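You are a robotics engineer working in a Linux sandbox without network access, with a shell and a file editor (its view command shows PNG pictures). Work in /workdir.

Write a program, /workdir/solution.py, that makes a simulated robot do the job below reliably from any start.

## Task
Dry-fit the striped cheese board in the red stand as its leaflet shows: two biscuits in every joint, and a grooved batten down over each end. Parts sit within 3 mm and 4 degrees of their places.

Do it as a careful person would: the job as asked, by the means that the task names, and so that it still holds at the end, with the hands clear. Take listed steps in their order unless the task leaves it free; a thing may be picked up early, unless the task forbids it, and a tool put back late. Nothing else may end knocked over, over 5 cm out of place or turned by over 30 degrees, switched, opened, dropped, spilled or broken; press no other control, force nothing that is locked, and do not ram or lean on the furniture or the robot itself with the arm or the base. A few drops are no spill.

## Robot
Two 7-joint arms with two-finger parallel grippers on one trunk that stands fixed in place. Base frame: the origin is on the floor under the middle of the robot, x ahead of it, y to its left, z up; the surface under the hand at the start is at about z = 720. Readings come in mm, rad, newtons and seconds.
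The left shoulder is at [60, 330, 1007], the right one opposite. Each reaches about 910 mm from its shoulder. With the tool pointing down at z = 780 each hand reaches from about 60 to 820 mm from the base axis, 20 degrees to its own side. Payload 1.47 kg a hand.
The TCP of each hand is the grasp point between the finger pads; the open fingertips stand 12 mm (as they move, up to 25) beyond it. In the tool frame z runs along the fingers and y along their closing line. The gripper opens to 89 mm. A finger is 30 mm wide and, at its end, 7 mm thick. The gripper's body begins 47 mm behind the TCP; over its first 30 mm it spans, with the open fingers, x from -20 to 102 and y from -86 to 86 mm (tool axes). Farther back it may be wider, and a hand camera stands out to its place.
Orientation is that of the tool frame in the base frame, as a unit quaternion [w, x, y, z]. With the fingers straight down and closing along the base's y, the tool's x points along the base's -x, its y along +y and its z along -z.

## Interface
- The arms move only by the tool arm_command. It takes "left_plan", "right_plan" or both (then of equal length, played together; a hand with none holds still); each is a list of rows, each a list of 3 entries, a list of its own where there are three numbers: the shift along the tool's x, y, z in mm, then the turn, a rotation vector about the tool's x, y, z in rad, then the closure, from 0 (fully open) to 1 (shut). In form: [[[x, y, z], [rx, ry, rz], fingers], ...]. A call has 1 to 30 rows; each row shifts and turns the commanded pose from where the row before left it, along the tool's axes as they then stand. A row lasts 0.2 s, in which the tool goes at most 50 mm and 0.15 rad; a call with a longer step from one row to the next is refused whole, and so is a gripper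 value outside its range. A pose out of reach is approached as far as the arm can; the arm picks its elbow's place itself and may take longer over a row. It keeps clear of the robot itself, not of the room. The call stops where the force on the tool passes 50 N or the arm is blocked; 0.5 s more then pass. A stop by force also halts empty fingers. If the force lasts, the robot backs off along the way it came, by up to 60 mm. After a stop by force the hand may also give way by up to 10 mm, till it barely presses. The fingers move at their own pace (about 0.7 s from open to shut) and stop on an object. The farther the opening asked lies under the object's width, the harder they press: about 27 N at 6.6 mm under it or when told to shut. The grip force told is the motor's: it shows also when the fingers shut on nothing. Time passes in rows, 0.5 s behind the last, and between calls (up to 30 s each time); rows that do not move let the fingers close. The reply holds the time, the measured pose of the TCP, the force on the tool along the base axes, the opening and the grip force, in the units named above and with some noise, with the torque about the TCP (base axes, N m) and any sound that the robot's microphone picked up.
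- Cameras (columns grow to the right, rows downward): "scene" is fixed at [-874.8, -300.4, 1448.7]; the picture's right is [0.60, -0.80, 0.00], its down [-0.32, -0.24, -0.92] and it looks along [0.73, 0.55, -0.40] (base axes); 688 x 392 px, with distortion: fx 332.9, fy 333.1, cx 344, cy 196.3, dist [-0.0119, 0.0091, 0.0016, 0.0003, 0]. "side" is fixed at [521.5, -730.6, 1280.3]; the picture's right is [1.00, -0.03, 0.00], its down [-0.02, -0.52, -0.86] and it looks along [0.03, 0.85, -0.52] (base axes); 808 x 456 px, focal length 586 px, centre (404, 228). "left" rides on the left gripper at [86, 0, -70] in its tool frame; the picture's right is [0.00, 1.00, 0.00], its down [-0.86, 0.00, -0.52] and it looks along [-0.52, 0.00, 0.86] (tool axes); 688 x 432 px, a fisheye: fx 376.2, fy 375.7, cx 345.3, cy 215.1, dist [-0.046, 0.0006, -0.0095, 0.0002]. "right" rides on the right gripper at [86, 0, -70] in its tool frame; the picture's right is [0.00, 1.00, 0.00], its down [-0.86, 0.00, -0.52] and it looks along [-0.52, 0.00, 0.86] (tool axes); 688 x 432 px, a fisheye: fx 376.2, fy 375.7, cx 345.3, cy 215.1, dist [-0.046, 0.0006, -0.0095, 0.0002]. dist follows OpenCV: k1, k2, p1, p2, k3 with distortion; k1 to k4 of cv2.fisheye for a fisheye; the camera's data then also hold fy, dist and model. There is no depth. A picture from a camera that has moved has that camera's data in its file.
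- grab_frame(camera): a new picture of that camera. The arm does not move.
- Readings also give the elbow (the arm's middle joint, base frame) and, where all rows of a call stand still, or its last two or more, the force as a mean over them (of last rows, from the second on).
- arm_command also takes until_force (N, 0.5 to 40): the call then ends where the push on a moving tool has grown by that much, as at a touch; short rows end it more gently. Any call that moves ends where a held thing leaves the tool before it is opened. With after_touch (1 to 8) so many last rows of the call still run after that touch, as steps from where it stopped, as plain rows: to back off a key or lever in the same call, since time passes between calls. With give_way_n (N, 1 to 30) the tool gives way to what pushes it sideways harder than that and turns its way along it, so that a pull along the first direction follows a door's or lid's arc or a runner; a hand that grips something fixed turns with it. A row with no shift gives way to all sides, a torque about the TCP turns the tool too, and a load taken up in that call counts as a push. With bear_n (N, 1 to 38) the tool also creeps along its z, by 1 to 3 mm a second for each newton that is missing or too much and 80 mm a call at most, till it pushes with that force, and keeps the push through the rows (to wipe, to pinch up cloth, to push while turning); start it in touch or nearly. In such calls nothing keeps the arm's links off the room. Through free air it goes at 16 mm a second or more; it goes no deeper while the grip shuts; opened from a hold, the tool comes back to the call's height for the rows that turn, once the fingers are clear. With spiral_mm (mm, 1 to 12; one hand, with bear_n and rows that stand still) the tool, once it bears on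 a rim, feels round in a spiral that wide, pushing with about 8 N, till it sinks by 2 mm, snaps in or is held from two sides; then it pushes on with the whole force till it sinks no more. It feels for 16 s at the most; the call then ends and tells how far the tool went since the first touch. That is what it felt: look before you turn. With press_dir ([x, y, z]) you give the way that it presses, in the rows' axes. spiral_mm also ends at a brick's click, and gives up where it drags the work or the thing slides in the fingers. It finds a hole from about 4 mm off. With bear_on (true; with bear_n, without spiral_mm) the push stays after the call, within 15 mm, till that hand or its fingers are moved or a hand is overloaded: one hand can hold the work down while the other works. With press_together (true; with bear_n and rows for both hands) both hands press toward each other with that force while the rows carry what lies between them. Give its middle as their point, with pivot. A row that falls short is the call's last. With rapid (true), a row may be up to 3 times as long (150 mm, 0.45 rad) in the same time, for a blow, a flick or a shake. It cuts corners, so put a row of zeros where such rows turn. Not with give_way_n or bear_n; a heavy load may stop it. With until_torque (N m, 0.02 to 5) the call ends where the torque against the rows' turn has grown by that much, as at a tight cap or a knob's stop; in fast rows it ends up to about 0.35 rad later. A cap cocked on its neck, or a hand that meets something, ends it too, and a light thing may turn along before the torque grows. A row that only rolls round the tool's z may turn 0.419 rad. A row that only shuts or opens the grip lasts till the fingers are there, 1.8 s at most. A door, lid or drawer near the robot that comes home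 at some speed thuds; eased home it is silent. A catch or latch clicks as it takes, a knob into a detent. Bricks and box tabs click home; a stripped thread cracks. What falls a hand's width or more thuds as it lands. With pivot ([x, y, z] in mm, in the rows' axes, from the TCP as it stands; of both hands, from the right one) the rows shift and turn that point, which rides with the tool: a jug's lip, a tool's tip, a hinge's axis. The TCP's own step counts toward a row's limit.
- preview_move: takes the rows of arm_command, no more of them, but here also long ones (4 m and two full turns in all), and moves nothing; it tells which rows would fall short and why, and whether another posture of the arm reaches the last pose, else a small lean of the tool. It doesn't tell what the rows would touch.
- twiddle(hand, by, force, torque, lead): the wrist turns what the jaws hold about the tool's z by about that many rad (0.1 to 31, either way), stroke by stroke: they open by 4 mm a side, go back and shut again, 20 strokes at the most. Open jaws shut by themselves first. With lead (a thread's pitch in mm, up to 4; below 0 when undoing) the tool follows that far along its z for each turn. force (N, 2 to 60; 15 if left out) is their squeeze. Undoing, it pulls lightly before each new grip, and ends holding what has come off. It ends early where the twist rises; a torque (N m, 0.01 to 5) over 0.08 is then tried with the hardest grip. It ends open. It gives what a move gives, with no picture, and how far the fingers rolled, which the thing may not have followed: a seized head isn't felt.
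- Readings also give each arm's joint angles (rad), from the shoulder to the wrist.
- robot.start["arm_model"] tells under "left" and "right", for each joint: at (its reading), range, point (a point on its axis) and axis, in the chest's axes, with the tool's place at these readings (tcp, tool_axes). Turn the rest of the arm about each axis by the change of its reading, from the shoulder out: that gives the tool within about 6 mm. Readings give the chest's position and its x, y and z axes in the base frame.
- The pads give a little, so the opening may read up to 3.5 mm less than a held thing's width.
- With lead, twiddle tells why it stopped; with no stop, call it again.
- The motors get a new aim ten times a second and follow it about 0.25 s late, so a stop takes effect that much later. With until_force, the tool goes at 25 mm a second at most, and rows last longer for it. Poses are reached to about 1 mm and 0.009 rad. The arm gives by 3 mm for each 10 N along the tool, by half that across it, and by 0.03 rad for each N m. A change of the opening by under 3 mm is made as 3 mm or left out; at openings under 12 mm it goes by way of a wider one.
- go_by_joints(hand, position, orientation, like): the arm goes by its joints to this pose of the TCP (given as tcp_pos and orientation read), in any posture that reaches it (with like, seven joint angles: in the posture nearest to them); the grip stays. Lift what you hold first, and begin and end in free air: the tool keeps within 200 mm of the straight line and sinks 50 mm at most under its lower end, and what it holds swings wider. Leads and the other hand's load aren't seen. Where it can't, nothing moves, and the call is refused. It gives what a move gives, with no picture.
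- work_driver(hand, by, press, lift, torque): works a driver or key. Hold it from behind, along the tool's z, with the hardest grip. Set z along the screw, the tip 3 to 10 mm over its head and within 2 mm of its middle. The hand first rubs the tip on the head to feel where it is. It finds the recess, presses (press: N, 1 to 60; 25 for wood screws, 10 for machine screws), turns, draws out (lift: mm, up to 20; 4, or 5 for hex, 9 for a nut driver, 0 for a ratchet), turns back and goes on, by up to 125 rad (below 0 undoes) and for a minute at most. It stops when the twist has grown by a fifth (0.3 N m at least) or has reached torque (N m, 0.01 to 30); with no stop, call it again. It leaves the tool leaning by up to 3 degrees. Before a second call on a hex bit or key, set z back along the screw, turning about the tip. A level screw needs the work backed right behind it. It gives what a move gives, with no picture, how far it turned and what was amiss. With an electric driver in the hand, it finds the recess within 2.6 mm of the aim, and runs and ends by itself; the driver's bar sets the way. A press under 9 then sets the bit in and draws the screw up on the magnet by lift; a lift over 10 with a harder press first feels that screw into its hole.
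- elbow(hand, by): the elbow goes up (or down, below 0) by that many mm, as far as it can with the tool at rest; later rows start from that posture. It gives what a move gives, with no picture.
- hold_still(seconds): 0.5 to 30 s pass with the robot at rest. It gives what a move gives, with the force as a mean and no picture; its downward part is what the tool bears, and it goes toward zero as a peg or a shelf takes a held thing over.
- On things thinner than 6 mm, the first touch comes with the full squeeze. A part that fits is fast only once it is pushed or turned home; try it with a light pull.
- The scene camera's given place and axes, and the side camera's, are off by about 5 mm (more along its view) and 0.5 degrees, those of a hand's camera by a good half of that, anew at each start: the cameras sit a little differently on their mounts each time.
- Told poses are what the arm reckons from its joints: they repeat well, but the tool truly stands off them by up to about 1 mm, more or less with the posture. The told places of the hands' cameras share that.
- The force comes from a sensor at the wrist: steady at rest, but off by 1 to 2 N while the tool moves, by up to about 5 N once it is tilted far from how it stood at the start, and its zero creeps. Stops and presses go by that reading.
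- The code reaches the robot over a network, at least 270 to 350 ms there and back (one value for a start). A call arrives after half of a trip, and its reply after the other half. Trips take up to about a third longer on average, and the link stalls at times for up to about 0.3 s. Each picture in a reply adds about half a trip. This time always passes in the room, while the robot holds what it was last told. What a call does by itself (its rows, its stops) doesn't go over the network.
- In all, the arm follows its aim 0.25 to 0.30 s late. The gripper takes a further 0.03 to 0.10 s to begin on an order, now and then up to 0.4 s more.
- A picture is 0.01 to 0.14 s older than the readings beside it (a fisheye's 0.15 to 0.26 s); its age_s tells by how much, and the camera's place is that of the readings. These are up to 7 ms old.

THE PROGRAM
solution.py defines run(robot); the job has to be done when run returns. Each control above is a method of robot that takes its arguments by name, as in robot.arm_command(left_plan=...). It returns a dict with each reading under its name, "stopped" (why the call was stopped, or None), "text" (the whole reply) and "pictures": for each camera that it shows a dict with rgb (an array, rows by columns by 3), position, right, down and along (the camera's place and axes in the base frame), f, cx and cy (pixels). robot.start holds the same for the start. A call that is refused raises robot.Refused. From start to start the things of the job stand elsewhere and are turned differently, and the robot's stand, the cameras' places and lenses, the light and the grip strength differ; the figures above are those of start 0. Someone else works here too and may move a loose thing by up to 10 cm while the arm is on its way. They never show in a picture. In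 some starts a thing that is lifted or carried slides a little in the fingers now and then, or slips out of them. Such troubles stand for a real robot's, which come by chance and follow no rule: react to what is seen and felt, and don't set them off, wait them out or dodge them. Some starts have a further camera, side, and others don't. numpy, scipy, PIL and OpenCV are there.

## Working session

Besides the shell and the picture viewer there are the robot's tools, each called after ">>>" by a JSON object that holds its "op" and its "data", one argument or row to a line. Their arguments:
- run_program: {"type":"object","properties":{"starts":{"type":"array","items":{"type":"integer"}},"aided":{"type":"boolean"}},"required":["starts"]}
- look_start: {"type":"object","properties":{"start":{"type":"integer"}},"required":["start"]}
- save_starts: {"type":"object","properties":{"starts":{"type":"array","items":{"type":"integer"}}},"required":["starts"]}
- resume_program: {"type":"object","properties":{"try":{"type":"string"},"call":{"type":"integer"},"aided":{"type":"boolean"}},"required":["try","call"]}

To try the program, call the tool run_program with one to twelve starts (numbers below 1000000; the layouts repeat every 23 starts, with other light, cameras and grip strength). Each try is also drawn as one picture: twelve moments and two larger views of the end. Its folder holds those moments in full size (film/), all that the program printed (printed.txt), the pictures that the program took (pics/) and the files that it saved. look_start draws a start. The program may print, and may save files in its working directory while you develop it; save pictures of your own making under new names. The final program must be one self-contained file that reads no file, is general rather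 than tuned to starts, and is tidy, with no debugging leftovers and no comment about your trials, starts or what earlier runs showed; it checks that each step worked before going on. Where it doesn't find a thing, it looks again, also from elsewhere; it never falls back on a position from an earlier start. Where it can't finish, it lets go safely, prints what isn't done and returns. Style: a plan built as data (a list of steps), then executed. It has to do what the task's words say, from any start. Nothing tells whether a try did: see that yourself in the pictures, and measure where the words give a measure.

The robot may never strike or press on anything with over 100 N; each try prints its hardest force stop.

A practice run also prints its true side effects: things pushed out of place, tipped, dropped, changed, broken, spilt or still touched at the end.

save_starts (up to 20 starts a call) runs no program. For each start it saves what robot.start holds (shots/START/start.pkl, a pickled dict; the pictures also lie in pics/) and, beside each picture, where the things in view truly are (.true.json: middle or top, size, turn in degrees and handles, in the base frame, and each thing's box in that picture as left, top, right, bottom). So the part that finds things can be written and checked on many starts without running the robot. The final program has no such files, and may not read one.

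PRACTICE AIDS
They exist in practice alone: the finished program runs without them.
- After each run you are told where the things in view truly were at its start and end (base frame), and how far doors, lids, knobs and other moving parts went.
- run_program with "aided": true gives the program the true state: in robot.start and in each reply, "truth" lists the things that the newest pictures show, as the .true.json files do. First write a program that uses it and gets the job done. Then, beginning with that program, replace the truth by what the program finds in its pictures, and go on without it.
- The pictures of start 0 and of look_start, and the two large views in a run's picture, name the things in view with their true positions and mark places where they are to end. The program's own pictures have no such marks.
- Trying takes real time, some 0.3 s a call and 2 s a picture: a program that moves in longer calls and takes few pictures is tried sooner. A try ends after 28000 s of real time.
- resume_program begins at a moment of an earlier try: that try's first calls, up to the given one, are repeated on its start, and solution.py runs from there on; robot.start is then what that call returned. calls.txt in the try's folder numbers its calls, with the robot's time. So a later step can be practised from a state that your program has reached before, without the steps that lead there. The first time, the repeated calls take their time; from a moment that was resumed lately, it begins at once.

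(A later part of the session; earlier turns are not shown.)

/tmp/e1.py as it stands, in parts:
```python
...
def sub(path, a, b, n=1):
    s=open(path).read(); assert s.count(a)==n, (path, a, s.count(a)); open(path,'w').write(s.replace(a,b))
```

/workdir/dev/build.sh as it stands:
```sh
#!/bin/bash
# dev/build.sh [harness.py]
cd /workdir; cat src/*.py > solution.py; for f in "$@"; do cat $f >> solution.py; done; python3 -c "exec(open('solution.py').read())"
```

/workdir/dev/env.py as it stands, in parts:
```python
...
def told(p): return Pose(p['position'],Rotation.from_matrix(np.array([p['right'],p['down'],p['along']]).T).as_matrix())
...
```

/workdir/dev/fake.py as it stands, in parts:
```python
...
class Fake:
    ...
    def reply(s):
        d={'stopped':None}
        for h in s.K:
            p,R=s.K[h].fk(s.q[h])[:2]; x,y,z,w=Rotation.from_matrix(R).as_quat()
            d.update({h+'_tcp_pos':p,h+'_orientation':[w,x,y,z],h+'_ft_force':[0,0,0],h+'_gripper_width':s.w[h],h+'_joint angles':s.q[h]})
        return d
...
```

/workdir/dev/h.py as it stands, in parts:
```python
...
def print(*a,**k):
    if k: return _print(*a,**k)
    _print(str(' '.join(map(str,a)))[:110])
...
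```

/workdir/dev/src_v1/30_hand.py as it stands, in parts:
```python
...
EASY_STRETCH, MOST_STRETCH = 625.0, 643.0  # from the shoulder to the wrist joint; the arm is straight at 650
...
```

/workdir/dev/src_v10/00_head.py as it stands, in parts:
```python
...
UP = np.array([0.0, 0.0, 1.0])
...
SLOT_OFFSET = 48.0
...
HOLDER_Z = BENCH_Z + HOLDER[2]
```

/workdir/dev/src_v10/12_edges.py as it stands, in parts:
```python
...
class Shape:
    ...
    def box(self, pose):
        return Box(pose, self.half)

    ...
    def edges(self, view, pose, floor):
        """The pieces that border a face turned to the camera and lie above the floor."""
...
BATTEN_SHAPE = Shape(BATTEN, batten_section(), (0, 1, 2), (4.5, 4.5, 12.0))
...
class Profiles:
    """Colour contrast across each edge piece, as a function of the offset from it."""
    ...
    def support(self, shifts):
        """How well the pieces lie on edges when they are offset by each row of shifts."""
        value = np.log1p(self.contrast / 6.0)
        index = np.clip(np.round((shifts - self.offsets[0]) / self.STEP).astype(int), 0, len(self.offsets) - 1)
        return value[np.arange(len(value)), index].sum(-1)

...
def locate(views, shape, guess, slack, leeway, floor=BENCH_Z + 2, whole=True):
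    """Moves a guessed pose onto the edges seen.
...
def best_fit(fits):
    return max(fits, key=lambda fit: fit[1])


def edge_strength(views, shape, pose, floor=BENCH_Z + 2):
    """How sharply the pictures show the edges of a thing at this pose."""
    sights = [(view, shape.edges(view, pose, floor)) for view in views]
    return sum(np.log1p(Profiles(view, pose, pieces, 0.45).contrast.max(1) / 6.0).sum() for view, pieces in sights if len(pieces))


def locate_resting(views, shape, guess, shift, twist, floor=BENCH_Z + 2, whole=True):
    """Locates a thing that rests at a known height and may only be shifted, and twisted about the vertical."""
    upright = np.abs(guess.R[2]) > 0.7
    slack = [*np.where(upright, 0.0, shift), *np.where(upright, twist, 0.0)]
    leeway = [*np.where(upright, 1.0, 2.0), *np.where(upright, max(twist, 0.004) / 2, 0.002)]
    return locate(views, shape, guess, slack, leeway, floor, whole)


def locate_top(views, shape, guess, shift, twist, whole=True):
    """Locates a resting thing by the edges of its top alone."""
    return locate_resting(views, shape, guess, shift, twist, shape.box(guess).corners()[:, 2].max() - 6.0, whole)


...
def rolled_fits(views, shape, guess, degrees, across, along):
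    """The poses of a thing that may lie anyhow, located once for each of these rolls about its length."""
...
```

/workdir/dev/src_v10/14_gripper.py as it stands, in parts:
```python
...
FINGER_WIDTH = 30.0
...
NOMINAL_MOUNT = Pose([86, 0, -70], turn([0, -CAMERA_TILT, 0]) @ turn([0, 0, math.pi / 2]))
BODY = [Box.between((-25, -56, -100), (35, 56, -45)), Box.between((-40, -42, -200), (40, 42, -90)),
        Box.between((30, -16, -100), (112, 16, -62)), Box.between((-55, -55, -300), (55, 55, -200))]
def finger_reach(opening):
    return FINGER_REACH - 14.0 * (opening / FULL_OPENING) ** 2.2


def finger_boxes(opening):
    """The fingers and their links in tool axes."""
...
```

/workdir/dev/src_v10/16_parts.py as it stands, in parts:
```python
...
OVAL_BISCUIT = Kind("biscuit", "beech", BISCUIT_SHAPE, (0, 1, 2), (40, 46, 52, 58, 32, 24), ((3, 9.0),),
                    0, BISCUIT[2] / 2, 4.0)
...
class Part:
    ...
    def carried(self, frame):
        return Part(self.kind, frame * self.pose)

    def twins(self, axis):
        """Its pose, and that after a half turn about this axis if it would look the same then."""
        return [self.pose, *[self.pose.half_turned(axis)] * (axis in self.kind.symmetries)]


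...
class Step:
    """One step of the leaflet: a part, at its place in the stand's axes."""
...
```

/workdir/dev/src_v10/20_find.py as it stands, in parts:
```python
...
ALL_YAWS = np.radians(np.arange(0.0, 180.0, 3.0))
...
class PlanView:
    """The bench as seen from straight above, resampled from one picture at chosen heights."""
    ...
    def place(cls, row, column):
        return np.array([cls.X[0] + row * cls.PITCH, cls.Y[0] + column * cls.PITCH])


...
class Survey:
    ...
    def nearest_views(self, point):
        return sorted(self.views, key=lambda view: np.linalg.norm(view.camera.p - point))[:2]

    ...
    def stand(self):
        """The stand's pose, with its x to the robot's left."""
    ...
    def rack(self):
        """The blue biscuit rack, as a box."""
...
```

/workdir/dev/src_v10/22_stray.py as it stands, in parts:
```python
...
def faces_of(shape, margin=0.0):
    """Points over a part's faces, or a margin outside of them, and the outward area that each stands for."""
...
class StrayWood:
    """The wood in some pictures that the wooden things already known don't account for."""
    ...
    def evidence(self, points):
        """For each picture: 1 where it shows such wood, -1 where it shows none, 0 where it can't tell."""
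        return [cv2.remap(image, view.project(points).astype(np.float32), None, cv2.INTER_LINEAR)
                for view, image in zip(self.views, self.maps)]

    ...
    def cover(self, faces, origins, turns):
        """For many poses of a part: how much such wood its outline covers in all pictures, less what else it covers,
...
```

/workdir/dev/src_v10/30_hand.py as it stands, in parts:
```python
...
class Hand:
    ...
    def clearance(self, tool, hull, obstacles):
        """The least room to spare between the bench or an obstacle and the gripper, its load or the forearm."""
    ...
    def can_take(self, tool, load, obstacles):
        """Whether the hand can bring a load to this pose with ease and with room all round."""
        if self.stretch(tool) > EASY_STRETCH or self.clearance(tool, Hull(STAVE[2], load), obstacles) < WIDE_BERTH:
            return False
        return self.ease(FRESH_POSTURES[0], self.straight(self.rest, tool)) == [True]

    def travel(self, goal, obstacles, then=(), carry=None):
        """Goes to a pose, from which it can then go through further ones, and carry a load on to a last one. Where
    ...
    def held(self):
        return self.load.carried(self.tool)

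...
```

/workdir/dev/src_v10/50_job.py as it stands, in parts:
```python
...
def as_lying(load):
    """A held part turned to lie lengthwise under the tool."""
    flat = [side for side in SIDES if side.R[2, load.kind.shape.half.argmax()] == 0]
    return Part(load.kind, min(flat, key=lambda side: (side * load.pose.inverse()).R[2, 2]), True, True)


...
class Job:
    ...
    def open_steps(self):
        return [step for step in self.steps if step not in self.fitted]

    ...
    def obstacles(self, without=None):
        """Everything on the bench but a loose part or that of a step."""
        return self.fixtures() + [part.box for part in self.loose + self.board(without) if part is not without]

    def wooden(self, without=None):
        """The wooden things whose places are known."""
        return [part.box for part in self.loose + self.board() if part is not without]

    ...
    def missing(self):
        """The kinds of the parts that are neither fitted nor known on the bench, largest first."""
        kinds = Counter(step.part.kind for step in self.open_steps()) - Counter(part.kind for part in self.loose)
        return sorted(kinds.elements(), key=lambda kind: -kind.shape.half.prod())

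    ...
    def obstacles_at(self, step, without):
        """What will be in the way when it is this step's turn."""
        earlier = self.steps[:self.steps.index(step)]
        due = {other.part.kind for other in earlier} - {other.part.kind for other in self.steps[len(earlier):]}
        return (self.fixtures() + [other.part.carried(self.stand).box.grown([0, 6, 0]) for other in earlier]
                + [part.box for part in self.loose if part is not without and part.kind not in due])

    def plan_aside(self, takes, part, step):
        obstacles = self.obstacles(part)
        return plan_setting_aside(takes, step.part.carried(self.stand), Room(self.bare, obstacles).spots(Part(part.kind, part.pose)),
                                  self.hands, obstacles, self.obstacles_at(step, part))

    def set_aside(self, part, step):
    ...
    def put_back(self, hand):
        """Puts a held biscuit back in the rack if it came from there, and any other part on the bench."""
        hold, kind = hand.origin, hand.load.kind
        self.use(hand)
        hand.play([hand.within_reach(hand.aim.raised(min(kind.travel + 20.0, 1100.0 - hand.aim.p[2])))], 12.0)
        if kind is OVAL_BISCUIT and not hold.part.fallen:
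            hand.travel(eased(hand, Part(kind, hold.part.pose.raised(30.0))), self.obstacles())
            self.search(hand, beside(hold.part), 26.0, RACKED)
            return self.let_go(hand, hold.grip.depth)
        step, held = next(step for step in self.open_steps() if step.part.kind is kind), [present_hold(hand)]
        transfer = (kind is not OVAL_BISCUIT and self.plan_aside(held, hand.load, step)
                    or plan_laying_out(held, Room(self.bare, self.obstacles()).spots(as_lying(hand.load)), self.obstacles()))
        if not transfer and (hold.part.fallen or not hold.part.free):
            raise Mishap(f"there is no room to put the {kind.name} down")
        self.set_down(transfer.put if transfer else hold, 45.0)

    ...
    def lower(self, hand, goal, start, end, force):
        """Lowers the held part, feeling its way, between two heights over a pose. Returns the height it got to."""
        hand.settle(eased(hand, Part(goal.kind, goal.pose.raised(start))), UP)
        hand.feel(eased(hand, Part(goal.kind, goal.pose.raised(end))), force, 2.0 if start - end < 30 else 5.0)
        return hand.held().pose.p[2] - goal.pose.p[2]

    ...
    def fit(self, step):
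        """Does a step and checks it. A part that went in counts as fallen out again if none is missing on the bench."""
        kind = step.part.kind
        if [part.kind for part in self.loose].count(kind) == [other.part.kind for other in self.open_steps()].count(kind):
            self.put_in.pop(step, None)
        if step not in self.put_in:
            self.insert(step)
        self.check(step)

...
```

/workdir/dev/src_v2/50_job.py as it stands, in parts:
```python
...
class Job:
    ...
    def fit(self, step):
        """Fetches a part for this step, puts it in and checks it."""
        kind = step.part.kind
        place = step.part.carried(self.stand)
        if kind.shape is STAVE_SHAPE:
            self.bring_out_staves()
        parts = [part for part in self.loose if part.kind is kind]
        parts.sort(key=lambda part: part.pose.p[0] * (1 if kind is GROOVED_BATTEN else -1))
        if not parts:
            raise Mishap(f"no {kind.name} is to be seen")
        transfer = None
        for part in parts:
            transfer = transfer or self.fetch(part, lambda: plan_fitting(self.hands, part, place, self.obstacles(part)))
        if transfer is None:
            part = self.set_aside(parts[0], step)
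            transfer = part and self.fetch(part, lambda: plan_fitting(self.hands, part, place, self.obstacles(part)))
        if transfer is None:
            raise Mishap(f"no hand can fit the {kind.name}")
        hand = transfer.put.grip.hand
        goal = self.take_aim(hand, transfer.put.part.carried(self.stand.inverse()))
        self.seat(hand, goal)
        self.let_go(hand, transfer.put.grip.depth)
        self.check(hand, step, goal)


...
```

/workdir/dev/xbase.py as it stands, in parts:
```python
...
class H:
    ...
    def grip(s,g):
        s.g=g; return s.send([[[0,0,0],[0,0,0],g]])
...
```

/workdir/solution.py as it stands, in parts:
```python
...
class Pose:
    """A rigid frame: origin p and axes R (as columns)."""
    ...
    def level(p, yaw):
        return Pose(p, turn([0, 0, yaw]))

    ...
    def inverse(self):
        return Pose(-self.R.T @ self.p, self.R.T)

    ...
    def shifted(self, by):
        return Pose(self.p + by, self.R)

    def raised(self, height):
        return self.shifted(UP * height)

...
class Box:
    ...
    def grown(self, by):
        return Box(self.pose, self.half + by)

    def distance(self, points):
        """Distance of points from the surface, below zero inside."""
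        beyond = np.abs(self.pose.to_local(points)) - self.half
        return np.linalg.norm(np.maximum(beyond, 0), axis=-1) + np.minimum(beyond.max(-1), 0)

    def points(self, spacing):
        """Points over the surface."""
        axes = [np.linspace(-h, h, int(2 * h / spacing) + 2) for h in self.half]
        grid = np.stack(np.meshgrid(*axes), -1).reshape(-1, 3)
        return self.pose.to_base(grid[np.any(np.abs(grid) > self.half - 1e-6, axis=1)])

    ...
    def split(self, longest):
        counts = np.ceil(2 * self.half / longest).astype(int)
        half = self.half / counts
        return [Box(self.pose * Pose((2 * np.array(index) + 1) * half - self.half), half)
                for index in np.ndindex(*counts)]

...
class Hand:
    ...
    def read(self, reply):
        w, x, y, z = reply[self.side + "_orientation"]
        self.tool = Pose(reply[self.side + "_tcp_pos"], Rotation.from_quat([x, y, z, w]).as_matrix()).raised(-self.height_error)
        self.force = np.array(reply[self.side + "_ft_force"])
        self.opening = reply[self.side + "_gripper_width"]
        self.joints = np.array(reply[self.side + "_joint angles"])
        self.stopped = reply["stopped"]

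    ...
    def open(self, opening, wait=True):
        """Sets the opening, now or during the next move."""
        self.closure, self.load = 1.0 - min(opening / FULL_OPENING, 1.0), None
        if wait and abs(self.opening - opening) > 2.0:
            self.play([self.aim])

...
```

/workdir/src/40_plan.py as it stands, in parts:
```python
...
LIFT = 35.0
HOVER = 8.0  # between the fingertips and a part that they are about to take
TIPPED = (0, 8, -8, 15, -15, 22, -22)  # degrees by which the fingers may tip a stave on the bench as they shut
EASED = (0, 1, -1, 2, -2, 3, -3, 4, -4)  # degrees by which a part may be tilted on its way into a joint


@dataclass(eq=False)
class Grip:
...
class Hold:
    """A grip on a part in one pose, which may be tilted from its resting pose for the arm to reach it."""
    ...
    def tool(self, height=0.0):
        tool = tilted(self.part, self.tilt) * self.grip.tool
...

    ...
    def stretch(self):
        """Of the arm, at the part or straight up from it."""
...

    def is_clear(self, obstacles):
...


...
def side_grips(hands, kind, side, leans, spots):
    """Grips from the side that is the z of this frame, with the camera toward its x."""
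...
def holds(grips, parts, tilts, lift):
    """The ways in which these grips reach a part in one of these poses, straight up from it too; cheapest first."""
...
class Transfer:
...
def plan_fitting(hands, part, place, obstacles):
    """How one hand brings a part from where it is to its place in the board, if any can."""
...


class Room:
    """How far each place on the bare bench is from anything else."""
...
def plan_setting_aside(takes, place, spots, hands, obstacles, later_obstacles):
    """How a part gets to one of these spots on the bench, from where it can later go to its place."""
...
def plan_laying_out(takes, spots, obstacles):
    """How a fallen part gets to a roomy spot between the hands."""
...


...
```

```bash
cd /workdir; cp dev/src_v10/40_plan.py src/40_plan.py; unset PATCH; f=runs/035_start88/log.txt; grep SURVEY $f | sed -E 's/ +/ /g' | cut -c1-700 | head -2; awk '$1>=86 && $1<=100' $f | sed -E 's/ +/ /g' | cut -c1-120 | grep -v SURVEY| head -16; grep -h "no clear way" runs/03*/log.txt runs/026*/log.txt | wc -l;  grep "no clear way" runs/03*/printed.txt runs/026*/printed.txt | cut -c1-120
```

```text
 11 25.6 SURVEY stand [774.8 0.7 730. ] 90.2 [('pla', [650.0, 302.0, 737.0], 3), ('slo', [750.0, 256.0, 737.0], -1), ('map', [712.0, 190.0, 737.0], 164), ('map', [697.0, 367.0, 737.0], 9), ('che', [618.0, -32.0, 737.0], 46), ('bis', [686.0, -282.0, 737.0], -90), ('bis', [686.0, -194.0, 737.0], -90), ('bis', [642.0, -282.0, 737.0], -90), ('bis', [730.0, -194.0, 737.0], -90), ('bis', [730.0, -282.0, 737.0], -90), ('bis', [642.0, -194.0, 737.0], -90), ('bis', [598.0, -282.0, 737.0], -90), ('bis', [598.0, -194.0, 737.0], -90), ('bat', [850.0, -308.0, 811.0], 84), ('bat', [780.0, -310.0, 811.0], 84)]
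 85 174.8 SURVEY stand [775. 0.2 730. ] 90.1 [('pla', [650.0, 303.0, 737.0], 3), ('map', [712.0, 191.0, 737.0], 164), ('map', [697.0, 367.0, 737.0], 9), ('che', [618.0, -32.0, 737.0], 46), ('bis', [642.0, -194.0, 737.0], -90), ('bis', [642.0, -282.0, 737.0], -90), ('bis', [686.0, -282.0, 737.0], -90), ('bis', [730.0, -194.0, 737.0], -90), ('bis', [730.0, -282.0, 737.0], -90), ('bis', [598.0, -194.0, 737.0], -90), ('bis', [598.0, -282.0, 737.0], -90), ('bat', [780.0, -310.0, 811.0], 82), ('bat', [850.0, -308.0, 811.0], 83)]
 89 192.0 posture right [ 0.7 -0.4 -0.9 2.1 -0.3 0.9 -0. ] like [ 0.7 -0.4 -0.9 2.1 -0.3 0.9 0. ]
 90 195.8 travel right [ 718.6 -162.2 812.5] az-90 pi2 le32 miss 1.0 q [ 0.6 1.2 -0.5 0.7 -0. 1.5 2. ]
 91 195.8 fit biscuit pic 91 d[ 1.3 0.3 -0.1] r[0. 0. 3.] q0.85 
 92 197.9 travel right [ 728.5 -185.2 786.1] az-90 pi2 le32 miss 0.9 q [ 0.6 1.3 -0.5 0.7 -0. 1.4 1.9]
 93 197.9 fit biscuit pic 93 d[0.4 0.2 1.2] r[ 0. 0. -3.] q1.00 
 93 197.9 take biscuit [ 730.3 -195.3 737.3] yaw -89.8 right tilt 2
 94 200.4 feel False [-0.3 0.1 -0.3] f [-0.8 -0.1 0.4] w 16.0
 95 201.7 shut w 4.1 f [ 1. -0.4 0.2] err [ 0.3 0. -0.2]
 97 209.4 travel right [760.9 -60.7 847.7] az90 pi0 le32 miss 0.9 q [-0.1 1.3 0.9 0.7 -0.3 1.2 -1.3]
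 98 209.4 fit biscuit pic 98 d[-0.1 0.2 0.1] r[-0. 0. 0.] q0.50 
 98 209.4 fit stave pic 98 d[ 0. 0.7 -0.5] r[-0. 0. -1.] q1.00 
 98 209.4 fit stave pic 98 d[ 0. 0.7 -0.5] r[-0. 0. -1.] q1.00 
 98 209.4 aim [0. 0.5 0. ] -1 over 0.0
 100 213.4 settle [ 0.4 0.1 -0.2] miss 0.7 f [0.3 0.4 0.1]
35
runs/032_start66/printed.txt:look the battens over: the right hand has no clear way
runs/035_start88/printed.txt:fit right biscuit of joint 1: the right hand has no clear way
```

```bash
cd /workdir; dev/build.sh; python3 - <<'E'
import ast,re,collections
s=open('solution.py').read(); t=ast.parse(s)
names=[]
for n in ast.walk(t):
    if isinstance(n,(ast.FunctionDef,ast.ClassDef)): names.append(n.name)
for n in t.body:
    if isinstance(n,ast.Assign):
        for x in ast.walk(n.targets[0]):
            if isinstance(x,ast.Name): names.append(x.id)
    if isinstance(n,(ast.Import,ast.ImportFrom)): names+=[(a.asname or a.name) for a in n.names]
for n in ast.walk(t):
    if isinstance(n,ast.Attribute) and isinstance(n.ctx,ast.Store): names.append(n.attr)
print([n for n in set(names) if len(re.findall(r'\b'+n+r'\b',s))<2])
L=s.split('\n'); print(len(L),collections.Counter(min(len(l)//5*5,140) for l in L if len(l)>=120))
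# unused args
for f in ast.walk(t):
    if isinstance(f,ast.FunctionDef):
        used={x.id for x in ast.walk(f) if isinstance(x,ast.Name) and isinstance(x.ctx,ast.Load)}
        st={x.id for x in ast.walk(f) if isinstance(x,ast.Name) and isinstance(x.ctx,ast.Store)}
        u=[a.arg for a in f.args.args if a.arg not in used and a.arg!='self']+[x for x in st if x not in used and x!='_']
        if u: print(f.name,u)
E
grep -n '.\{121,\}' src/*.py | cut -c1-175
```

```text
['__mul__']
2274 Counter({120: 25, 125: 23, 130: 7, 135: 3})
src/00_head.py:13:from scipy.ndimage import binary_dilation, distance_transform_edt, gaussian_filter1d, label, map_coordinates, minimum_filter1d
src/12_edges.py:215:    return sum(np.log1p(Profiles(view, pose, pieces, 0.45).contrast.max(1) / 6.0).sum() for view, pieces in sights if len(pieces))
src/12_edges.py:239:        poses = [locate(views, BATTEN_END, guess, [8, 0, 4, 0, 0, 0], [4, 0.5, 4, 0.002, 0.002, 0.01])[0] for guess in guesses]
src/12_edges.py:242:    pose, share = best_fit(locate([view], shape, expected, [along, 0.6, 9, 0, 0, 0], [5, 0.5, 3, 0.003, 0.003, 0.005], whole=whole)
src/12_edges.py:254:        yield locate(views, shape, pose, [*length * along, *~length * 3.0 / shape.half.max()], [2, 2, 2, 0.1, 0.1, 0.1], 0.0)[0]
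src/12_edges.py:265:    poses = [expected, *[pose for guess in guesses for pose in rolled_fits(views, shape, guess, rolls, 6.0, shape.half.max() / 5)]]
src/14_gripper.py:43:    score = Profiles(view, Pose(), edges, 10.0, brighter_outside=True).support(-grid @ NOMINAL_MOUNT.R.T @ edges[:, 2].T)
src/16_parts.py:73:            steps.append(Step(f"{end} biscuit of joint {level}", Part(OVAL_BISCUIT, Pose([way * SLOT_OFFSET, 0, joint]))))
src/20_find.py:136:    fits = [locate_resting(views, BATTEN_SHAPE, Pose.level(middle, yaw), shift, 0.3, HOLDER_Z + 2) for yaw in 2 * ALL_YAWS[::5]]
src/20_find.py:138:    fits = [locate_resting(views, BATTEN_SHAPE, Pose.level([*pose.p[:2], middle[2]], pose.yaw + half_turn), 4.0, 0.06, HOLDER_Z + 2)
src/20_find.py:164:        pose, share = best_fit(locate_top([view], shape, guess, (22.0, 4.0, 4.0), 0.04) for view in self.nearest_views(guess.p))
src/20_find.py:214:        inside = np.all([rack.grown([-3, -3, 9]).distance(grid) < 0, *[box.distance(grid) > 8 for box in taken]], axis=0)
src/22_stray.py:41:        labels, _ = label((evidence.min(1) > -0.3) & ((evidence > 0.3).sum(1) >= 2) & area[::2, ::2], np.ones((3, 3, 3)))
src/22_stray.py:49:        solids, hollows = ([box for box in boxes if box.distance(middle) < radius] for boxes in (self.solids, self.hollows))
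src/22_stray.py:69:        mean, scatter = np.zeros(6), np.diag(np.square([*np.where(lengthwise, 2.0, 1.0) * spread, *np.where(lengthwise, 0.25, 0.12)]))
src/22_stray.py:81:        (cover, told, _), (wide_cover, wide_told, _) = (self.cover(faces_of(shape, rim), pose.p[None], pose.R[None]) for rim in (0, 8))
src/22_stray.py:96:                R = Rotation.align_vectors([along, UP], np.roll(np.eye(3), -shape.half.argmax(), axis=0)[:2], [100, 1])[0]
src/30_hand.py:37:    """Points over the gripper, at one opening or several, and its load, in tool axes, each with the room that it needs."""
src/30_hand.py:65:        self.tool = Pose(reply[self.side + "_tcp_pos"], Rotation.from_quat([x, y, z, w]).as_matrix()).raised(-self.height_error)
src/30_hand.py:107:        return [box.carried(self.tool) for box in BODY + finger_boxes(self.opening) + ([self.load.box] if self.load else [])]
src/30_hand.py:181:        """For each leg of poses that the arm gets through uncramped: whether it would get back to rest from there, too."""
src/30_hand.py:275:        self.travel(next((pose for pose in poses if self.clearance(pose, hull, obstacles) > 3.0), tool), obstacles, then, carry)
src/40_plan.py:41:        return max(self.grip.hand.stretch(self.tool(height)) for height in (0.0, max(self.lift, self.grip.depth + HOVER)))
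src/40_plan.py:83:    return [grip for twin in Part(kind, Pose()).twins(2) for grip in side_grips(hands, kind, twin, kind.leans, kind.spots)]
src/40_plan.py:92:            spots = [(-share * half[0], min(19.0, 2 * half[2] - 2.0)) for share in ((0, 0.35, 0.7) if half[0] > 50 else (0,))]
src/40_plan.py:107:        for share, degrees, below in itertools.product(shares, (0, 5, -5, 15, -15, 30, -30, 45, -45, 58, -58), (6.0, 0.0)):
src/40_plan.py:112:            tool = Pose(share * length, R) * Pose([np.sign(lean) * (FINGER_WIDTH / 2 - inset), 0, beyond - finger_reach(width)])
src/40_plan.py:179:        return map_coordinates(image, ((points[..., :2] - PlanView.place(0, 0)) / PlanView.PITCH).T, order=0, mode="nearest")
src/40_plan.py:204:        for yaw, *corner in itertools.product(np.radians(range(0, 360, 30)), range(500, 680, 40), range(-300, 450, 50), [0]):
src/40_plan.py:207:                yield Part(part.kind, Pose.level(corner + nudges[rooms.argmax()], yaw) * rest, True, part.fallen), rooms.max()
src/40_plan.py:236:    transfers = [(take.grip.cost + take.cost + put.cost + abs(spot.pose.p[1]) / 40.0 + max(0.0, 70.0 - room) / 6.0, Transfer(take, put))
src/40_plan.py:238:    return next((transfer for _, transfer in sorted(transfers, key=lambda t: t[0]) if transfer.put.is_clear(obstacles)), None)
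src/40_plan.py:246:    spine = part.pose.p + np.outer(np.linspace(along - 0.4 * along, along, 3) if along else np.linspace(-0.9, 0.9, 7), length)
src/40_plan.py:251:            if any(box.distance(spine + shift).min() < gap for box, gap in zip(obstacles, gaps)) or spine[:, 0].min() + shift[0] < 520:
src/40_plan.py:277:            if hand.stretch(tools[0]) <= MOST_STRETCH and all(hand.clearance(tool, hull, obstacles) >= 0 for tool in tools):
src/40_plan.py:332:            if all(grip.hand.can_take(meeting * grip.tool, Part(place.kind, grip.tool.inverse()), obstacles) for grip in grips):
src/50_job.py:4:SURVEY_ROUNDS = [{"left": [(580, 400, 1020, 42), (580, 170, 1020, 42)], "right": [(580, -350, 1020, 42), (580, -120, 1020, 42)]},
src/50_job.py:5:                 {"left": [(690, 330, 1010, 36), (520, 60, 980, 30)], "right": [(690, -250, 1040, 36), (520, -250, 980, 30)]}]
src/50_job.py:9:FOOT_SEARCH = ((0, 0.3), (1.8, 1.2), (2.8, -0.6), (3.8, 2.2), (4.8, -1.6), (5.8, 0.3))  # toward the board, and toward the robot
src/50_job.py:41:    return Hold(Grip(hand, hand.load.pose.inverse(), hand.grip_width, hand.origin.grip.depth, 0.0), hand.held(), 0, 0.0, 0.0)
src/50_job.py:92:        return StrayWood(views, self.wooden(without) + [self.holder] * bool(self.holder), self.obstacles(without), hollows)
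src/50_job.py:281:        return plan_setting_aside(takes, step.part.carried(self.stand), Room(self.bare, obstacles).spots(Part(part.kind, part.pose)),
src/50_job.py:314:                    or plan_laying_out(held, Room(self.bare, self.obstacles()).spots(as_lying(hand.load)), self.obstacles()))
src/50_job.py:332:            if not (part.fallen or plan_fitting(self.hands, part, step.part.carried(self.stand), self.obstacles_at(step, part))):
src/50_job.py:352:            self.doubts = [point for point in self.doubts if part.box.distance(point) > 5.0]  # it may be upright after all
src/50_job.py:462:                               for across, twist in ((1.5, 0.012), (5.0, 0.025)))  # the joint below may outshine the top
src/50_job.py:528:            pose, share = locate([view], kind.shape, place, [4, 0.6, 0, 0, 0, 0], [3, 0.4, 0.7, 0.02, 0.02, 0.004], place.p[2] - 1.0)
src/50_job.py:561:        self.lower(hand, Part(part.kind, part.pose.shifted(-0.75 * offset * self.stand.R[:, 0])), 4.0, -6.0, part.kind.push)
src/50_job.py:602:        if [part.kind for part in self.loose].count(kind) == [other.part.kind for other in self.open_steps()].count(kind):
src/50_job.py:619:            *[(f"take the {hand.side} hand's bearings", functools.partial(job.take_bearings, hand)) for hand in job.hands[::-1]],
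```

```bash
cd /workdir; sed -n 246,268p src/12_edges.py; sed -n 38,47p src/14_gripper.py; sed -n 132,142p src/20_find.py; sed -n 160,166p src/20_find.py; sed -n 211,216p src/20_find.py
```

```text
def rolled_fits(views, shape, guess, degrees, across, along):
    """The poses of a thing that may lie anyhow, located once for each of these rolls about its length."""
    length = shape.half == shape.half.max()
    for roll in np.radians(degrees):
        pose = guess * Pose(R=turn(length * roll))
        pose = locate(views, shape, pose, [*~length * across, *length * 0.2], [1, 1, 1, 0.05, 0.05, 0.05], 0.0)[0]
        yield locate(views, shape, pose, [*length * along, *~length * 3.0 / shape.half.max()], [2, 2, 2, 0.1, 0.1, 0.1], 0.0)[0]


def mean_edge_strength(views, shape, pose):
    return edge_strength(views, shape, pose, 0.0) / sum(len(shape.edges(view, pose, 0.0)) for view in views)


def locate_offered(views, shape, expected):
    """Locates a thing in the other hand. A biscuit that is held by its tips may have rolled, a long part slid."""
    rolls, shares = ((0, 20, -20, 40, -40), (0,)) if shape is BISCUIT_SHAPE else ((0,), (0, 0.35, -0.35, 0.7, -0.7))
    guesses = [expected * Pose(share * shape.half * (shape.half > 50)) for share in shares]
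    poses = [expected, *[pose for guess in guesses for pose in rolled_fits(views, shape, guess, rolls, 6.0, shape.half.max() / 5)]]
    return max(poses, key=lambda pose: mean_edge_strength(views, shape, pose))


    """Where the camera truly sits on the hand, from the open fingers, and the share of their edges found."""
    view, edges = View(pictures[0], NOMINAL_MOUNT), open_finger_edges()
    view.rgb = np.mean([picture["rgb"] for picture in pictures], axis=0, dtype=np.float32)
    across = np.arange(-7, 7.1, 0.4)
    grid = np.stack(np.meshgrid(across, across, np.arange(-8, 8.1, 1.0)), -1).reshape(-1, 3)
    score = Profiles(view, Pose(), edges, 10.0, brighter_outside=True).support(-grid @ NOMINAL_MOUNT.R.T @ edges[:, 2].T)
    view.camera = NOMINAL_MOUNT.nudged([*grid[score.argmax()], 0, 0, 0])
    for reach in (1.5, 0.9):
        pieces, pixels = Profiles(view, Pose(), edges, reach, brighter_outside=True).peaks(2.0)



def locate_standing_batten(views, middle, shift):
    """Locates a batten that stands near a place, turned any way."""
    fits = [locate_resting(views, BATTEN_SHAPE, Pose.level(middle, yaw), shift, 0.3, HOLDER_Z + 2) for yaw in 2 * ALL_YAWS[::5]]
    pose = max((pose for pose, _ in fits), key=lambda pose: edge_strength(views, BATTEN_SHAPE, pose, HOLDER_Z + 2))
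    fits = [locate_resting(views, BATTEN_SHAPE, Pose.level([*pose.p[:2], middle[2]], pose.yaw + half_turn), 4.0, 0.06, HOLDER_Z + 2)
            for half_turn in (0.0, math.pi)]
    return max(fits, key=lambda fit: groove_contrast(views, fit[0]) + fit[1])


        return sorted(self.views, key=lambda view: np.linalg.norm(view.camera.p - point))[:2]

    def refined(self, shape, guess):
        """A level thing's pose from the picture that shows its top best, and the share of its edges found."""
        pose, share = best_fit(locate_top([view], shape, guess, (22.0, 4.0, 4.0), 0.04) for view in self.nearest_views(guess.p))
        return Pose.level([*pose.p[:2], guess.p[2]], pose.yaw), share

    def biscuits(self, rack, slots, count, taken):
        """The biscuits that stand in the rack, and in one of its slots if those are known."""
        grid = PlanView.grid(BISCUIT_RACKED_Z)
        inside = np.all([rack.grown([-3, -3, 9]).distance(grid) < 0, *[box.distance(grid) > 8 for box in taken]], axis=0)
        image = (material_map(self.plans, "beech", BISCUIT_RACKED_Z + 4) * inside).astype(np.float32)
        yaws = rack.pose.yaw + np.array([0.0, math.pi / 2])
```

```bash
cd /workdir; cat > /tmp/e3.py <<'E'
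exec(open('/tmp/e1.py').read())
p='src/00_head.py'
sub(p,"from scipy.ndimage import binary_dilation, distance_transform_edt, gaussian_filter1d, label, map_coordinates, minimum_filter1d",
"from scipy.ndimage import (binary_dilation, distance_transform_edt, gaussian_filter1d, label, map_coordinates,\n                           minimum_filter1d)")
p='src/12_edges.py'
sub(p,"    return sum(np.log1p(Profiles(view, pose, pieces, 0.45).contrast.max(1) / 6.0).sum() for view, pieces in sights if len(pieces))",
"    profiles = [Profiles(view, pose, pieces, 0.45) for view, pieces in sights if len(pieces)]\n    return sum(np.log1p(profile.contrast.max(1) / 6.0).sum() for profile in profiles)")
sub(p,"[4, 0.5, 4, 0.002, 0.002, 0.01])[0] for guess in guesses]","[4, 0.5, 4, 0.002, 0.002, 0.01])[0]\n                 for guess in guesses]")
sub(p,"    pose, share = best_fit(locate([view], shape, expected, [along, 0.6, 9, 0, 0, 0], [5, 0.5, 3, 0.003, 0.003, 0.005], whole=whole)",
"    leeway = [5, 0.5, 3, 0.003, 0.003, 0.005]\n    pose, share = best_fit(locate([view], shape, expected, [along, 0.6, 9, 0, 0, 0], leeway, whole=whole)")
sub(p,"        yield locate(views, shape, pose, [*length * along, *~length * 3.0 / shape.half.max()], [2, 2, 2, 0.1, 0.1, 0.1], 0.0)[0]",
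"        slack = [*length * along, *~length * 3.0 / shape.half.max()]\n        yield locate(views, shape, pose, slack, [2, 2, 2, 0.1, 0.1, 0.1], 0.0)[0]")
sub(p,"""    poses = [expected, *[pose for guess in guesses for pose in rolled_fits(views, shape, guess, rolls, 6.0, shape.half.max() / 5)]]
    return max(poses, key""","""    poses = [pose for guess in guesses for pose in rolled_fits(views, shape, guess, rolls, 6.0, shape.half.max() / 5)]
    return max([expected, *poses], key""")
p='src/14_gripper.py'
sub(p,"    score = Profiles(view, Pose(), edges, 10.0, brighter_outside=True).support(-grid @ NOMINAL_MOUNT.R.T @ edges[:, 2].T)",
"    profiles = Profiles(view, Pose(), edges, 10.0, brighter_outside=True)\n    score = profiles.support(-grid @ NOMINAL_MOUNT.R.T @ edges[:, 2].T)")
p='src/16_parts.py'
sub(p,'''            steps.append(Step(f"{end} biscuit of joint {level}", Part(OVAL_BISCUIT, Pose([way * SLOT_OFFSET, 0, joint]))))''',
'''            biscuit = Part(OVAL_BISCUIT, Pose([way * SLOT_OFFSET, 0, joint]))
            steps.append(Step(f"{end} biscuit of joint {level}", biscuit))''')
p='src/20_find.py'
sub(p,"""    fits = [locate_resting(views, BATTEN_SHAPE, Pose.level(middle, yaw), shift, 0.3, HOLDER_Z + 2) for yaw in 2 * ALL_YAWS[::5]]
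    pose = max((pose for pose, _ in fits), key=lambda pose: edge_strength(views, BATTEN_SHAPE, pose, HOLDER_Z + 2))
    fits = [locate_resting(views, BATTEN_SHAPE, Pose.level([*pose.p[:2], middle[2]], pose.yaw + half_turn), 4.0, 0.06, HOLDER_Z + 2)
            for half_turn in (0.0, math.pi)]
""","""    floor, yaws = HOLDER_Z + 2, 2 * ALL_YAWS[::5]
    poses = [locate_resting(views, BATTEN_SHAPE, Pose.level(middle, yaw), shift, 0.3, floor)[0] for yaw in yaws]
    pose = max(poses, key=lambda pose: edge_strength(views, BATTEN_SHAPE, pose, floor))
    guesses = [Pose.level([*pose.p[:2], middle[2]], pose.yaw + half_turn) for half_turn in (0.0, math.pi)]
    fits = [locate_resting(views, BATTEN_SHAPE, guess, 4.0, 0.06, floor) for guess in guesses]
""")
sub(p,"        pose, share = best_fit(locate_top([view], shape, guess, (22.0, 4.0, 4.0), 0.04) for view in self.nearest_views(guess.p))",
"        views = self.nearest_views(guess.p)\n        pose, share = best_fit(locate_top([view], shape, guess, (22.0, 4.0, 4.0), 0.04) for view in views)")
sub(p,"        inside = np.all([rack.grown([-3, -3, 9]).distance(grid) < 0, *[box.distance(grid) > 8 for box in taken]], axis=0)",
"        untaken = [box.distance(grid) > 8 for box in taken]\n        inside = np.all([rack.grown([-3, -3, 9]).distance(grid) < 0, *untaken], axis=0)")
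p='src/22_stray.py'
sub(p,"        labels, _ = label((evidence.min(1) > -0.3) & ((evidence > 0.3).sum(1) >= 2) & area[::2, ::2], np.ones((3, 3, 3)))",
"        filled = (evidence.min(1) > -0.3) & ((evidence > 0.3).sum(1) >= 2) & area[::2, ::2]\n        labels, _ = label(filled, np.ones((3, 3, 3)))")
sub(p,"if box.distance(middle) < radius] for boxes in","if box.distance(middle) < radius]\n                           for boxes in")
sub(p,"        mean, scatter = np.zeros(6), np.diag(np.square([*np.where(lengthwise, 2.0, 1.0) * spread, *np.where(lengthwise, 0.25, 0.12)]))",
"        spreads = [*np.where(lengthwise, 2.0, 1.0) * spread, *np.where(lengthwise, 0.25, 0.12)]\n        mean, scatter = np.zeros(6), np.diag(np.square(spreads))")
sub(p,"        (cover, told, _), (wide_cover, wide_told, _) = (self.cover(faces_of(shape, rim), pose.p[None], pose.R[None]) for rim in (0, 8))",
"        cover, told, _ = self.cover(faces_of(shape), pose.p[None], pose.R[None])\n        wide_cover, wide_told, _ = self.cover(faces_of(shape, 8.0), pose.p[None], pose.R[None])")
sub(p,"                R = Rotation.align_vectors([along, UP], np.roll(np.eye(3), -shape.half.argmax(), axis=0)[:2], [100, 1])[0]",
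"                own_axes = np.roll(np.eye(3), -shape.half.argmax(), axis=0)[:2]\n                R = Rotation.align_vectors([along, UP], own_axes, [100, 1])[0]")
p='src/30_hand.py'
sub(p,"Points over the gripper, at one opening or several, and its load, in tool axes, each with the room that it needs.","Points over the gripper, at one opening or several, and its load, in tool axes, each with the room it needs.")
sub(p,'''        self.tool = Pose(reply[self.side + "_tcp_pos"], Rotation.from_quat([x, y, z, w]).as_matrix()).raised(-self.height_error)''',
'''        told = Pose(reply[self.side + "_tcp_pos"], Rotation.from_quat([x, y, z, w]).as_matrix())
        self.tool = told.raised(-self.height_error)''')
sub(p,"        return [box.carried(self.tool) for box in BODY + finger_boxes(self.opening) + ([self.load.box] if self.load else [])]",
"        load = [self.load.box] if self.load else []\n        return [box.carried(self.tool) for box in BODY + finger_boxes(self.opening) + load]")
sub(p,"For each leg of poses that the arm gets through uncramped: whether it would get back to rest from there, too.","For each leg of poses that the arm gets through uncramped: whether it would then get back to rest, too.")
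sub(p,"        self.travel(next((pose for pose in poses if self.clearance(pose, hull, obstacles) > 3.0), tool), obstacles, then, carry)",
"        roomy = next((pose for pose in poses if self.clearance(pose, hull, obstacles) > 3.0), tool)\n        self.travel(roomy, obstacles, then, carry)")
p='src/40_plan.py'
sub(p,"        return max(self.grip.hand.stretch(self.tool(height)) for height in (0.0, max(self.lift, self.grip.depth + HOVER)))",
"        heights = 0.0, max(self.lift, self.grip.depth + HOVER)\n        return max(self.grip.hand.stretch(self.tool(height)) for height in heights)")
sub(p,"    return [grip for twin in Part(kind, Pose()).twins(2) for grip in side_grips(hands, kind, twin, kind.leans, kind.spots)]",
"    sides = Part(kind, Pose()).twins(2)\n    return [grip for side in sides for grip in side_grips(hands, kind, side, kind.leans, kind.spots)]")
sub(p,"            spots = [(-share * half[0], min(19.0, 2 * half[2] - 2.0)) for share in ((0, 0.35, 0.7) if half[0] > 50 else (0,))]",
"            shares = (0, 0.35, 0.7) if half[0] > 50 else (0,)\n            spots = [(-share * half[0], min(19.0, 2 * half[2] - 2.0)) for share in shares]")
sub(p,"itertools.product(shares, (0, 5, -5, 15, -15, 30, -30, 45, -45, 58, -58), (6.0, 0.0))","itertools.product(shares, RESCUE_LEANS, (6.0, 0.0))")
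sub(p,"on its way into a joint\n","on its way into a joint\nRESCUE_LEANS = (0, 5, -5, 15, -15, 30, -30, 45, -45, 58, -58)  # degrees by which the tool may lean on a fallen part\n")
sub(p,"            tool = Pose(share * length, R) * Pose([np.sign(lean) * (FINGER_WIDTH / 2 - inset), 0, beyond - finger_reach(width)])",
"            from_corner = Pose([np.sign(lean) * (FINGER_WIDTH / 2 - inset), 0, beyond - finger_reach(width)])\n            tool = Pose(share * length, R) * from_corner")
sub(p,'''        return map_coordinates(image, ((points[..., :2] - PlanView.place(0, 0)) / PlanView.PITCH).T, order=0, mode="nearest")''',
'''        cells = (points[..., :2] - PlanView.place(0, 0)) / PlanView.PITCH
        return map_coordinates(image, cells.T, order=0, mode="nearest")''')
sub(p,"        for yaw, *corner in itertools.product(np.radians(range(0, 360, 30)), range(500, 680, 40), range(-300, 450, 50), [0]):",
"        corners = itertools.product(range(500, 680, 40), range(-300, 450, 50), [0])\n        for yaw, corner in itertools.product(np.radians(range(0, 360, 30)), corners):")
sub(p,"                yield Part(part.kind, Pose.level(corner + nudges[rooms.argmax()], yaw) * rest, True, part.fallen), rooms.max()",
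"                pose = Pose.level(corner + nudges[rooms.argmax()], yaw) * rest\n                yield Part(part.kind, pose, True, part.fallen), rooms.max()")
sub(p,"""    transfers = [(take.grip.cost + take.cost + put.cost + abs(spot.pose.p[1]) / 40.0 + max(0.0, 70.0 - room) / 6.0, Transfer(take, put))
                 for spot, room in spots for take in takes for put in holds([take.grip], [spot], (0,), LIFT)]
    return next((transfer for _, transfer in sorted(transfers, key=lambda t: t[0]) if transfer.put.is_clear(obstacles)), None)
""","""    options = [(Transfer(take, put), abs(spot.pose.p[1]) / 40.0 + max(0.0, 70.0 - room) / 6.0)
               for spot, room in spots for take in takes for put in holds([take.grip], [spot], (0,), LIFT)]
    options.sort(key=lambda option: option[0].cost + option[1])
    return next((transfer for transfer, _ in options if transfer.put.is_clear(obstacles)), None)
""")
sub(p,"    spine = part.pose.p + np.outer(np.linspace(along - 0.4 * along, along, 3) if along else np.linspace(-0.9, 0.9, 7), length)",
"    shares = np.linspace(0.6 * along, along, 3) if along else np.linspace(-0.9, 0.9, 7)\n    spine = part.pose.p + np.outer(shares, length)")
sub(p,"            if any(box.distance(spine + shift).min() < gap for box, gap in zip(obstacles, gaps)) or spine[:, 0].min() + shift[0] < 520:",
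"            blocked = any(box.distance(spine + shift).min() < gap for box, gap in zip(obstacles, gaps))\n            if blocked or spine[:, 0].min() + shift[0] < 520:")
sub(p,"            if hand.stretch(tools[0]) <= MOST_STRETCH and all(hand.clearance(tool, hull, obstacles) >= 0 for tool in tools):",
"            clear = (hand.clearance(tool, hull, obstacles) >= 0 for tool in tools)\n            if hand.stretch(tools[0]) <= MOST_STRETCH and all(clear):")
sub(p,"            if all(grip.hand.can_take(meeting * grip.tool, Part(place.kind, grip.tool.inverse()), obstacles) for grip in grips):",
"            if all(grip.hand.can_take(meeting * grip.tool, Part(place.kind, grip.tool.inverse()), obstacles)\n                   for grip in grips):")
p='src/50_job.py'
sub(p,'''(580, 170, 1020, 42)], "right"''','''(580, 170, 1020, 42)],\n                  "right"''')
sub(p,'''(520, 60, 980, 30)], "right"''','''(520, 60, 980, 30)],\n                  "right"''')
sub(p,"# toward the board, and toward the robot","# toward board and robot")
sub(p,"    return Hold(Grip(hand, hand.load.pose.inverse(), hand.grip_width, hand.origin.grip.depth, 0.0), hand.held(), 0, 0.0, 0.0)",
"    grip = Grip(hand, hand.load.pose.inverse(), hand.grip_width, hand.origin.grip.depth, 0.0)\n    return Hold(grip, hand.held(), 0, 0.0, 0.0)")
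sub(p,"        return StrayWood(views, self.wooden(without) + [self.holder] * bool(self.holder), self.obstacles(without), hollows)",
"        wooden = self.wooden(without) + [self.holder] * bool(self.holder)\n        return StrayWood(views, wooden, self.obstacles(without), hollows)")
sub(p,"""        obstacles = self.obstacles(part)
        return plan_setting_aside(takes, step.part.carried(self.stand), Room(self.bare, obstacles).spots(Part(part.kind, part.pose)),
                                  self.hands, obstacles, self.obstacles_at(step, part))
""","""        obstacles, place = self.obstacles(part), step.part.carried(self.stand)
        spots = Room(self.bare, obstacles).spots(Part(part.kind, part.pose))
        return plan_setting_aside(takes, place, spots, self.hands, obstacles, self.obstacles_at(step, part))
""")
sub(p,"""        transfer = (kind is not OVAL_BISCUIT and self.plan_aside(held, hand.load, step)
                    or plan_laying_out(held, Room(self.bare, self.obstacles()).spots(as_lying(hand.load)), self.obstacles()))
""","""        lying_spots = Room(self.bare, self.obstacles()).spots(as_lying(hand.load))
        transfer = (kind is not OVAL_BISCUIT and self.plan_aside(held, hand.load, step)
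                    or plan_laying_out(held, lying_spots, self.obstacles()))
""")
sub(p,"            if not (part.fallen or plan_fitting(self.hands, part, step.part.carried(self.stand), self.obstacles_at(step, part))):",
"            place = step.part.carried(self.stand)\n            if not (part.fallen or plan_fitting(self.hands, part, place, self.obstacles_at(step, part))):")
sub(p,"  # it may be upright after all","  # it may be upright")
sub(p,"  # the joint below may outshine the top","  # a joint may outshine the top")
sub(p,"            pose, share = locate([view], kind.shape, place, [4, 0.6, 0, 0, 0, 0], [3, 0.4, 0.7, 0.02, 0.02, 0.004], place.p[2] - 1.0)",
"            leeway = [3, 0.4, 0.7, 0.02, 0.02, 0.004]\n            pose, share = locate([view], kind.shape, place, [4, 0.6, 0, 0, 0, 0], leeway, place.p[2] - 1.0)")
sub(p,"        self.lower(hand, Part(part.kind, part.pose.shifted(-0.75 * offset * self.stand.R[:, 0])), 4.0, -6.0, part.kind.push)",
"        goal = Part(part.kind, part.pose.shifted(-0.75 * offset * self.stand.R[:, 0]))\n        self.lower(hand, goal, 4.0, -6.0, part.kind.push)")
sub(p,"""        kind = step.part.kind
        if [part.kind for part in self.loose].count(kind) == [other.part.kind for other in self.open_steps()].count(kind):
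""","""        if step.part.kind not in self.missing():
""")
sub(p,"""functools.partial(job.take_bearings, hand)) for hand in job.hands[::-1]],""","""functools.partial(job.take_bearings, hand))
              for hand in job.hands[::-1]],""")
E
python3 /tmp/e3.py; grep -n '.\{121,\}' src/*.py | cut -c1-175; dev/build.sh; python3 -m py_compile solution.py
```

```text
(no output)
```

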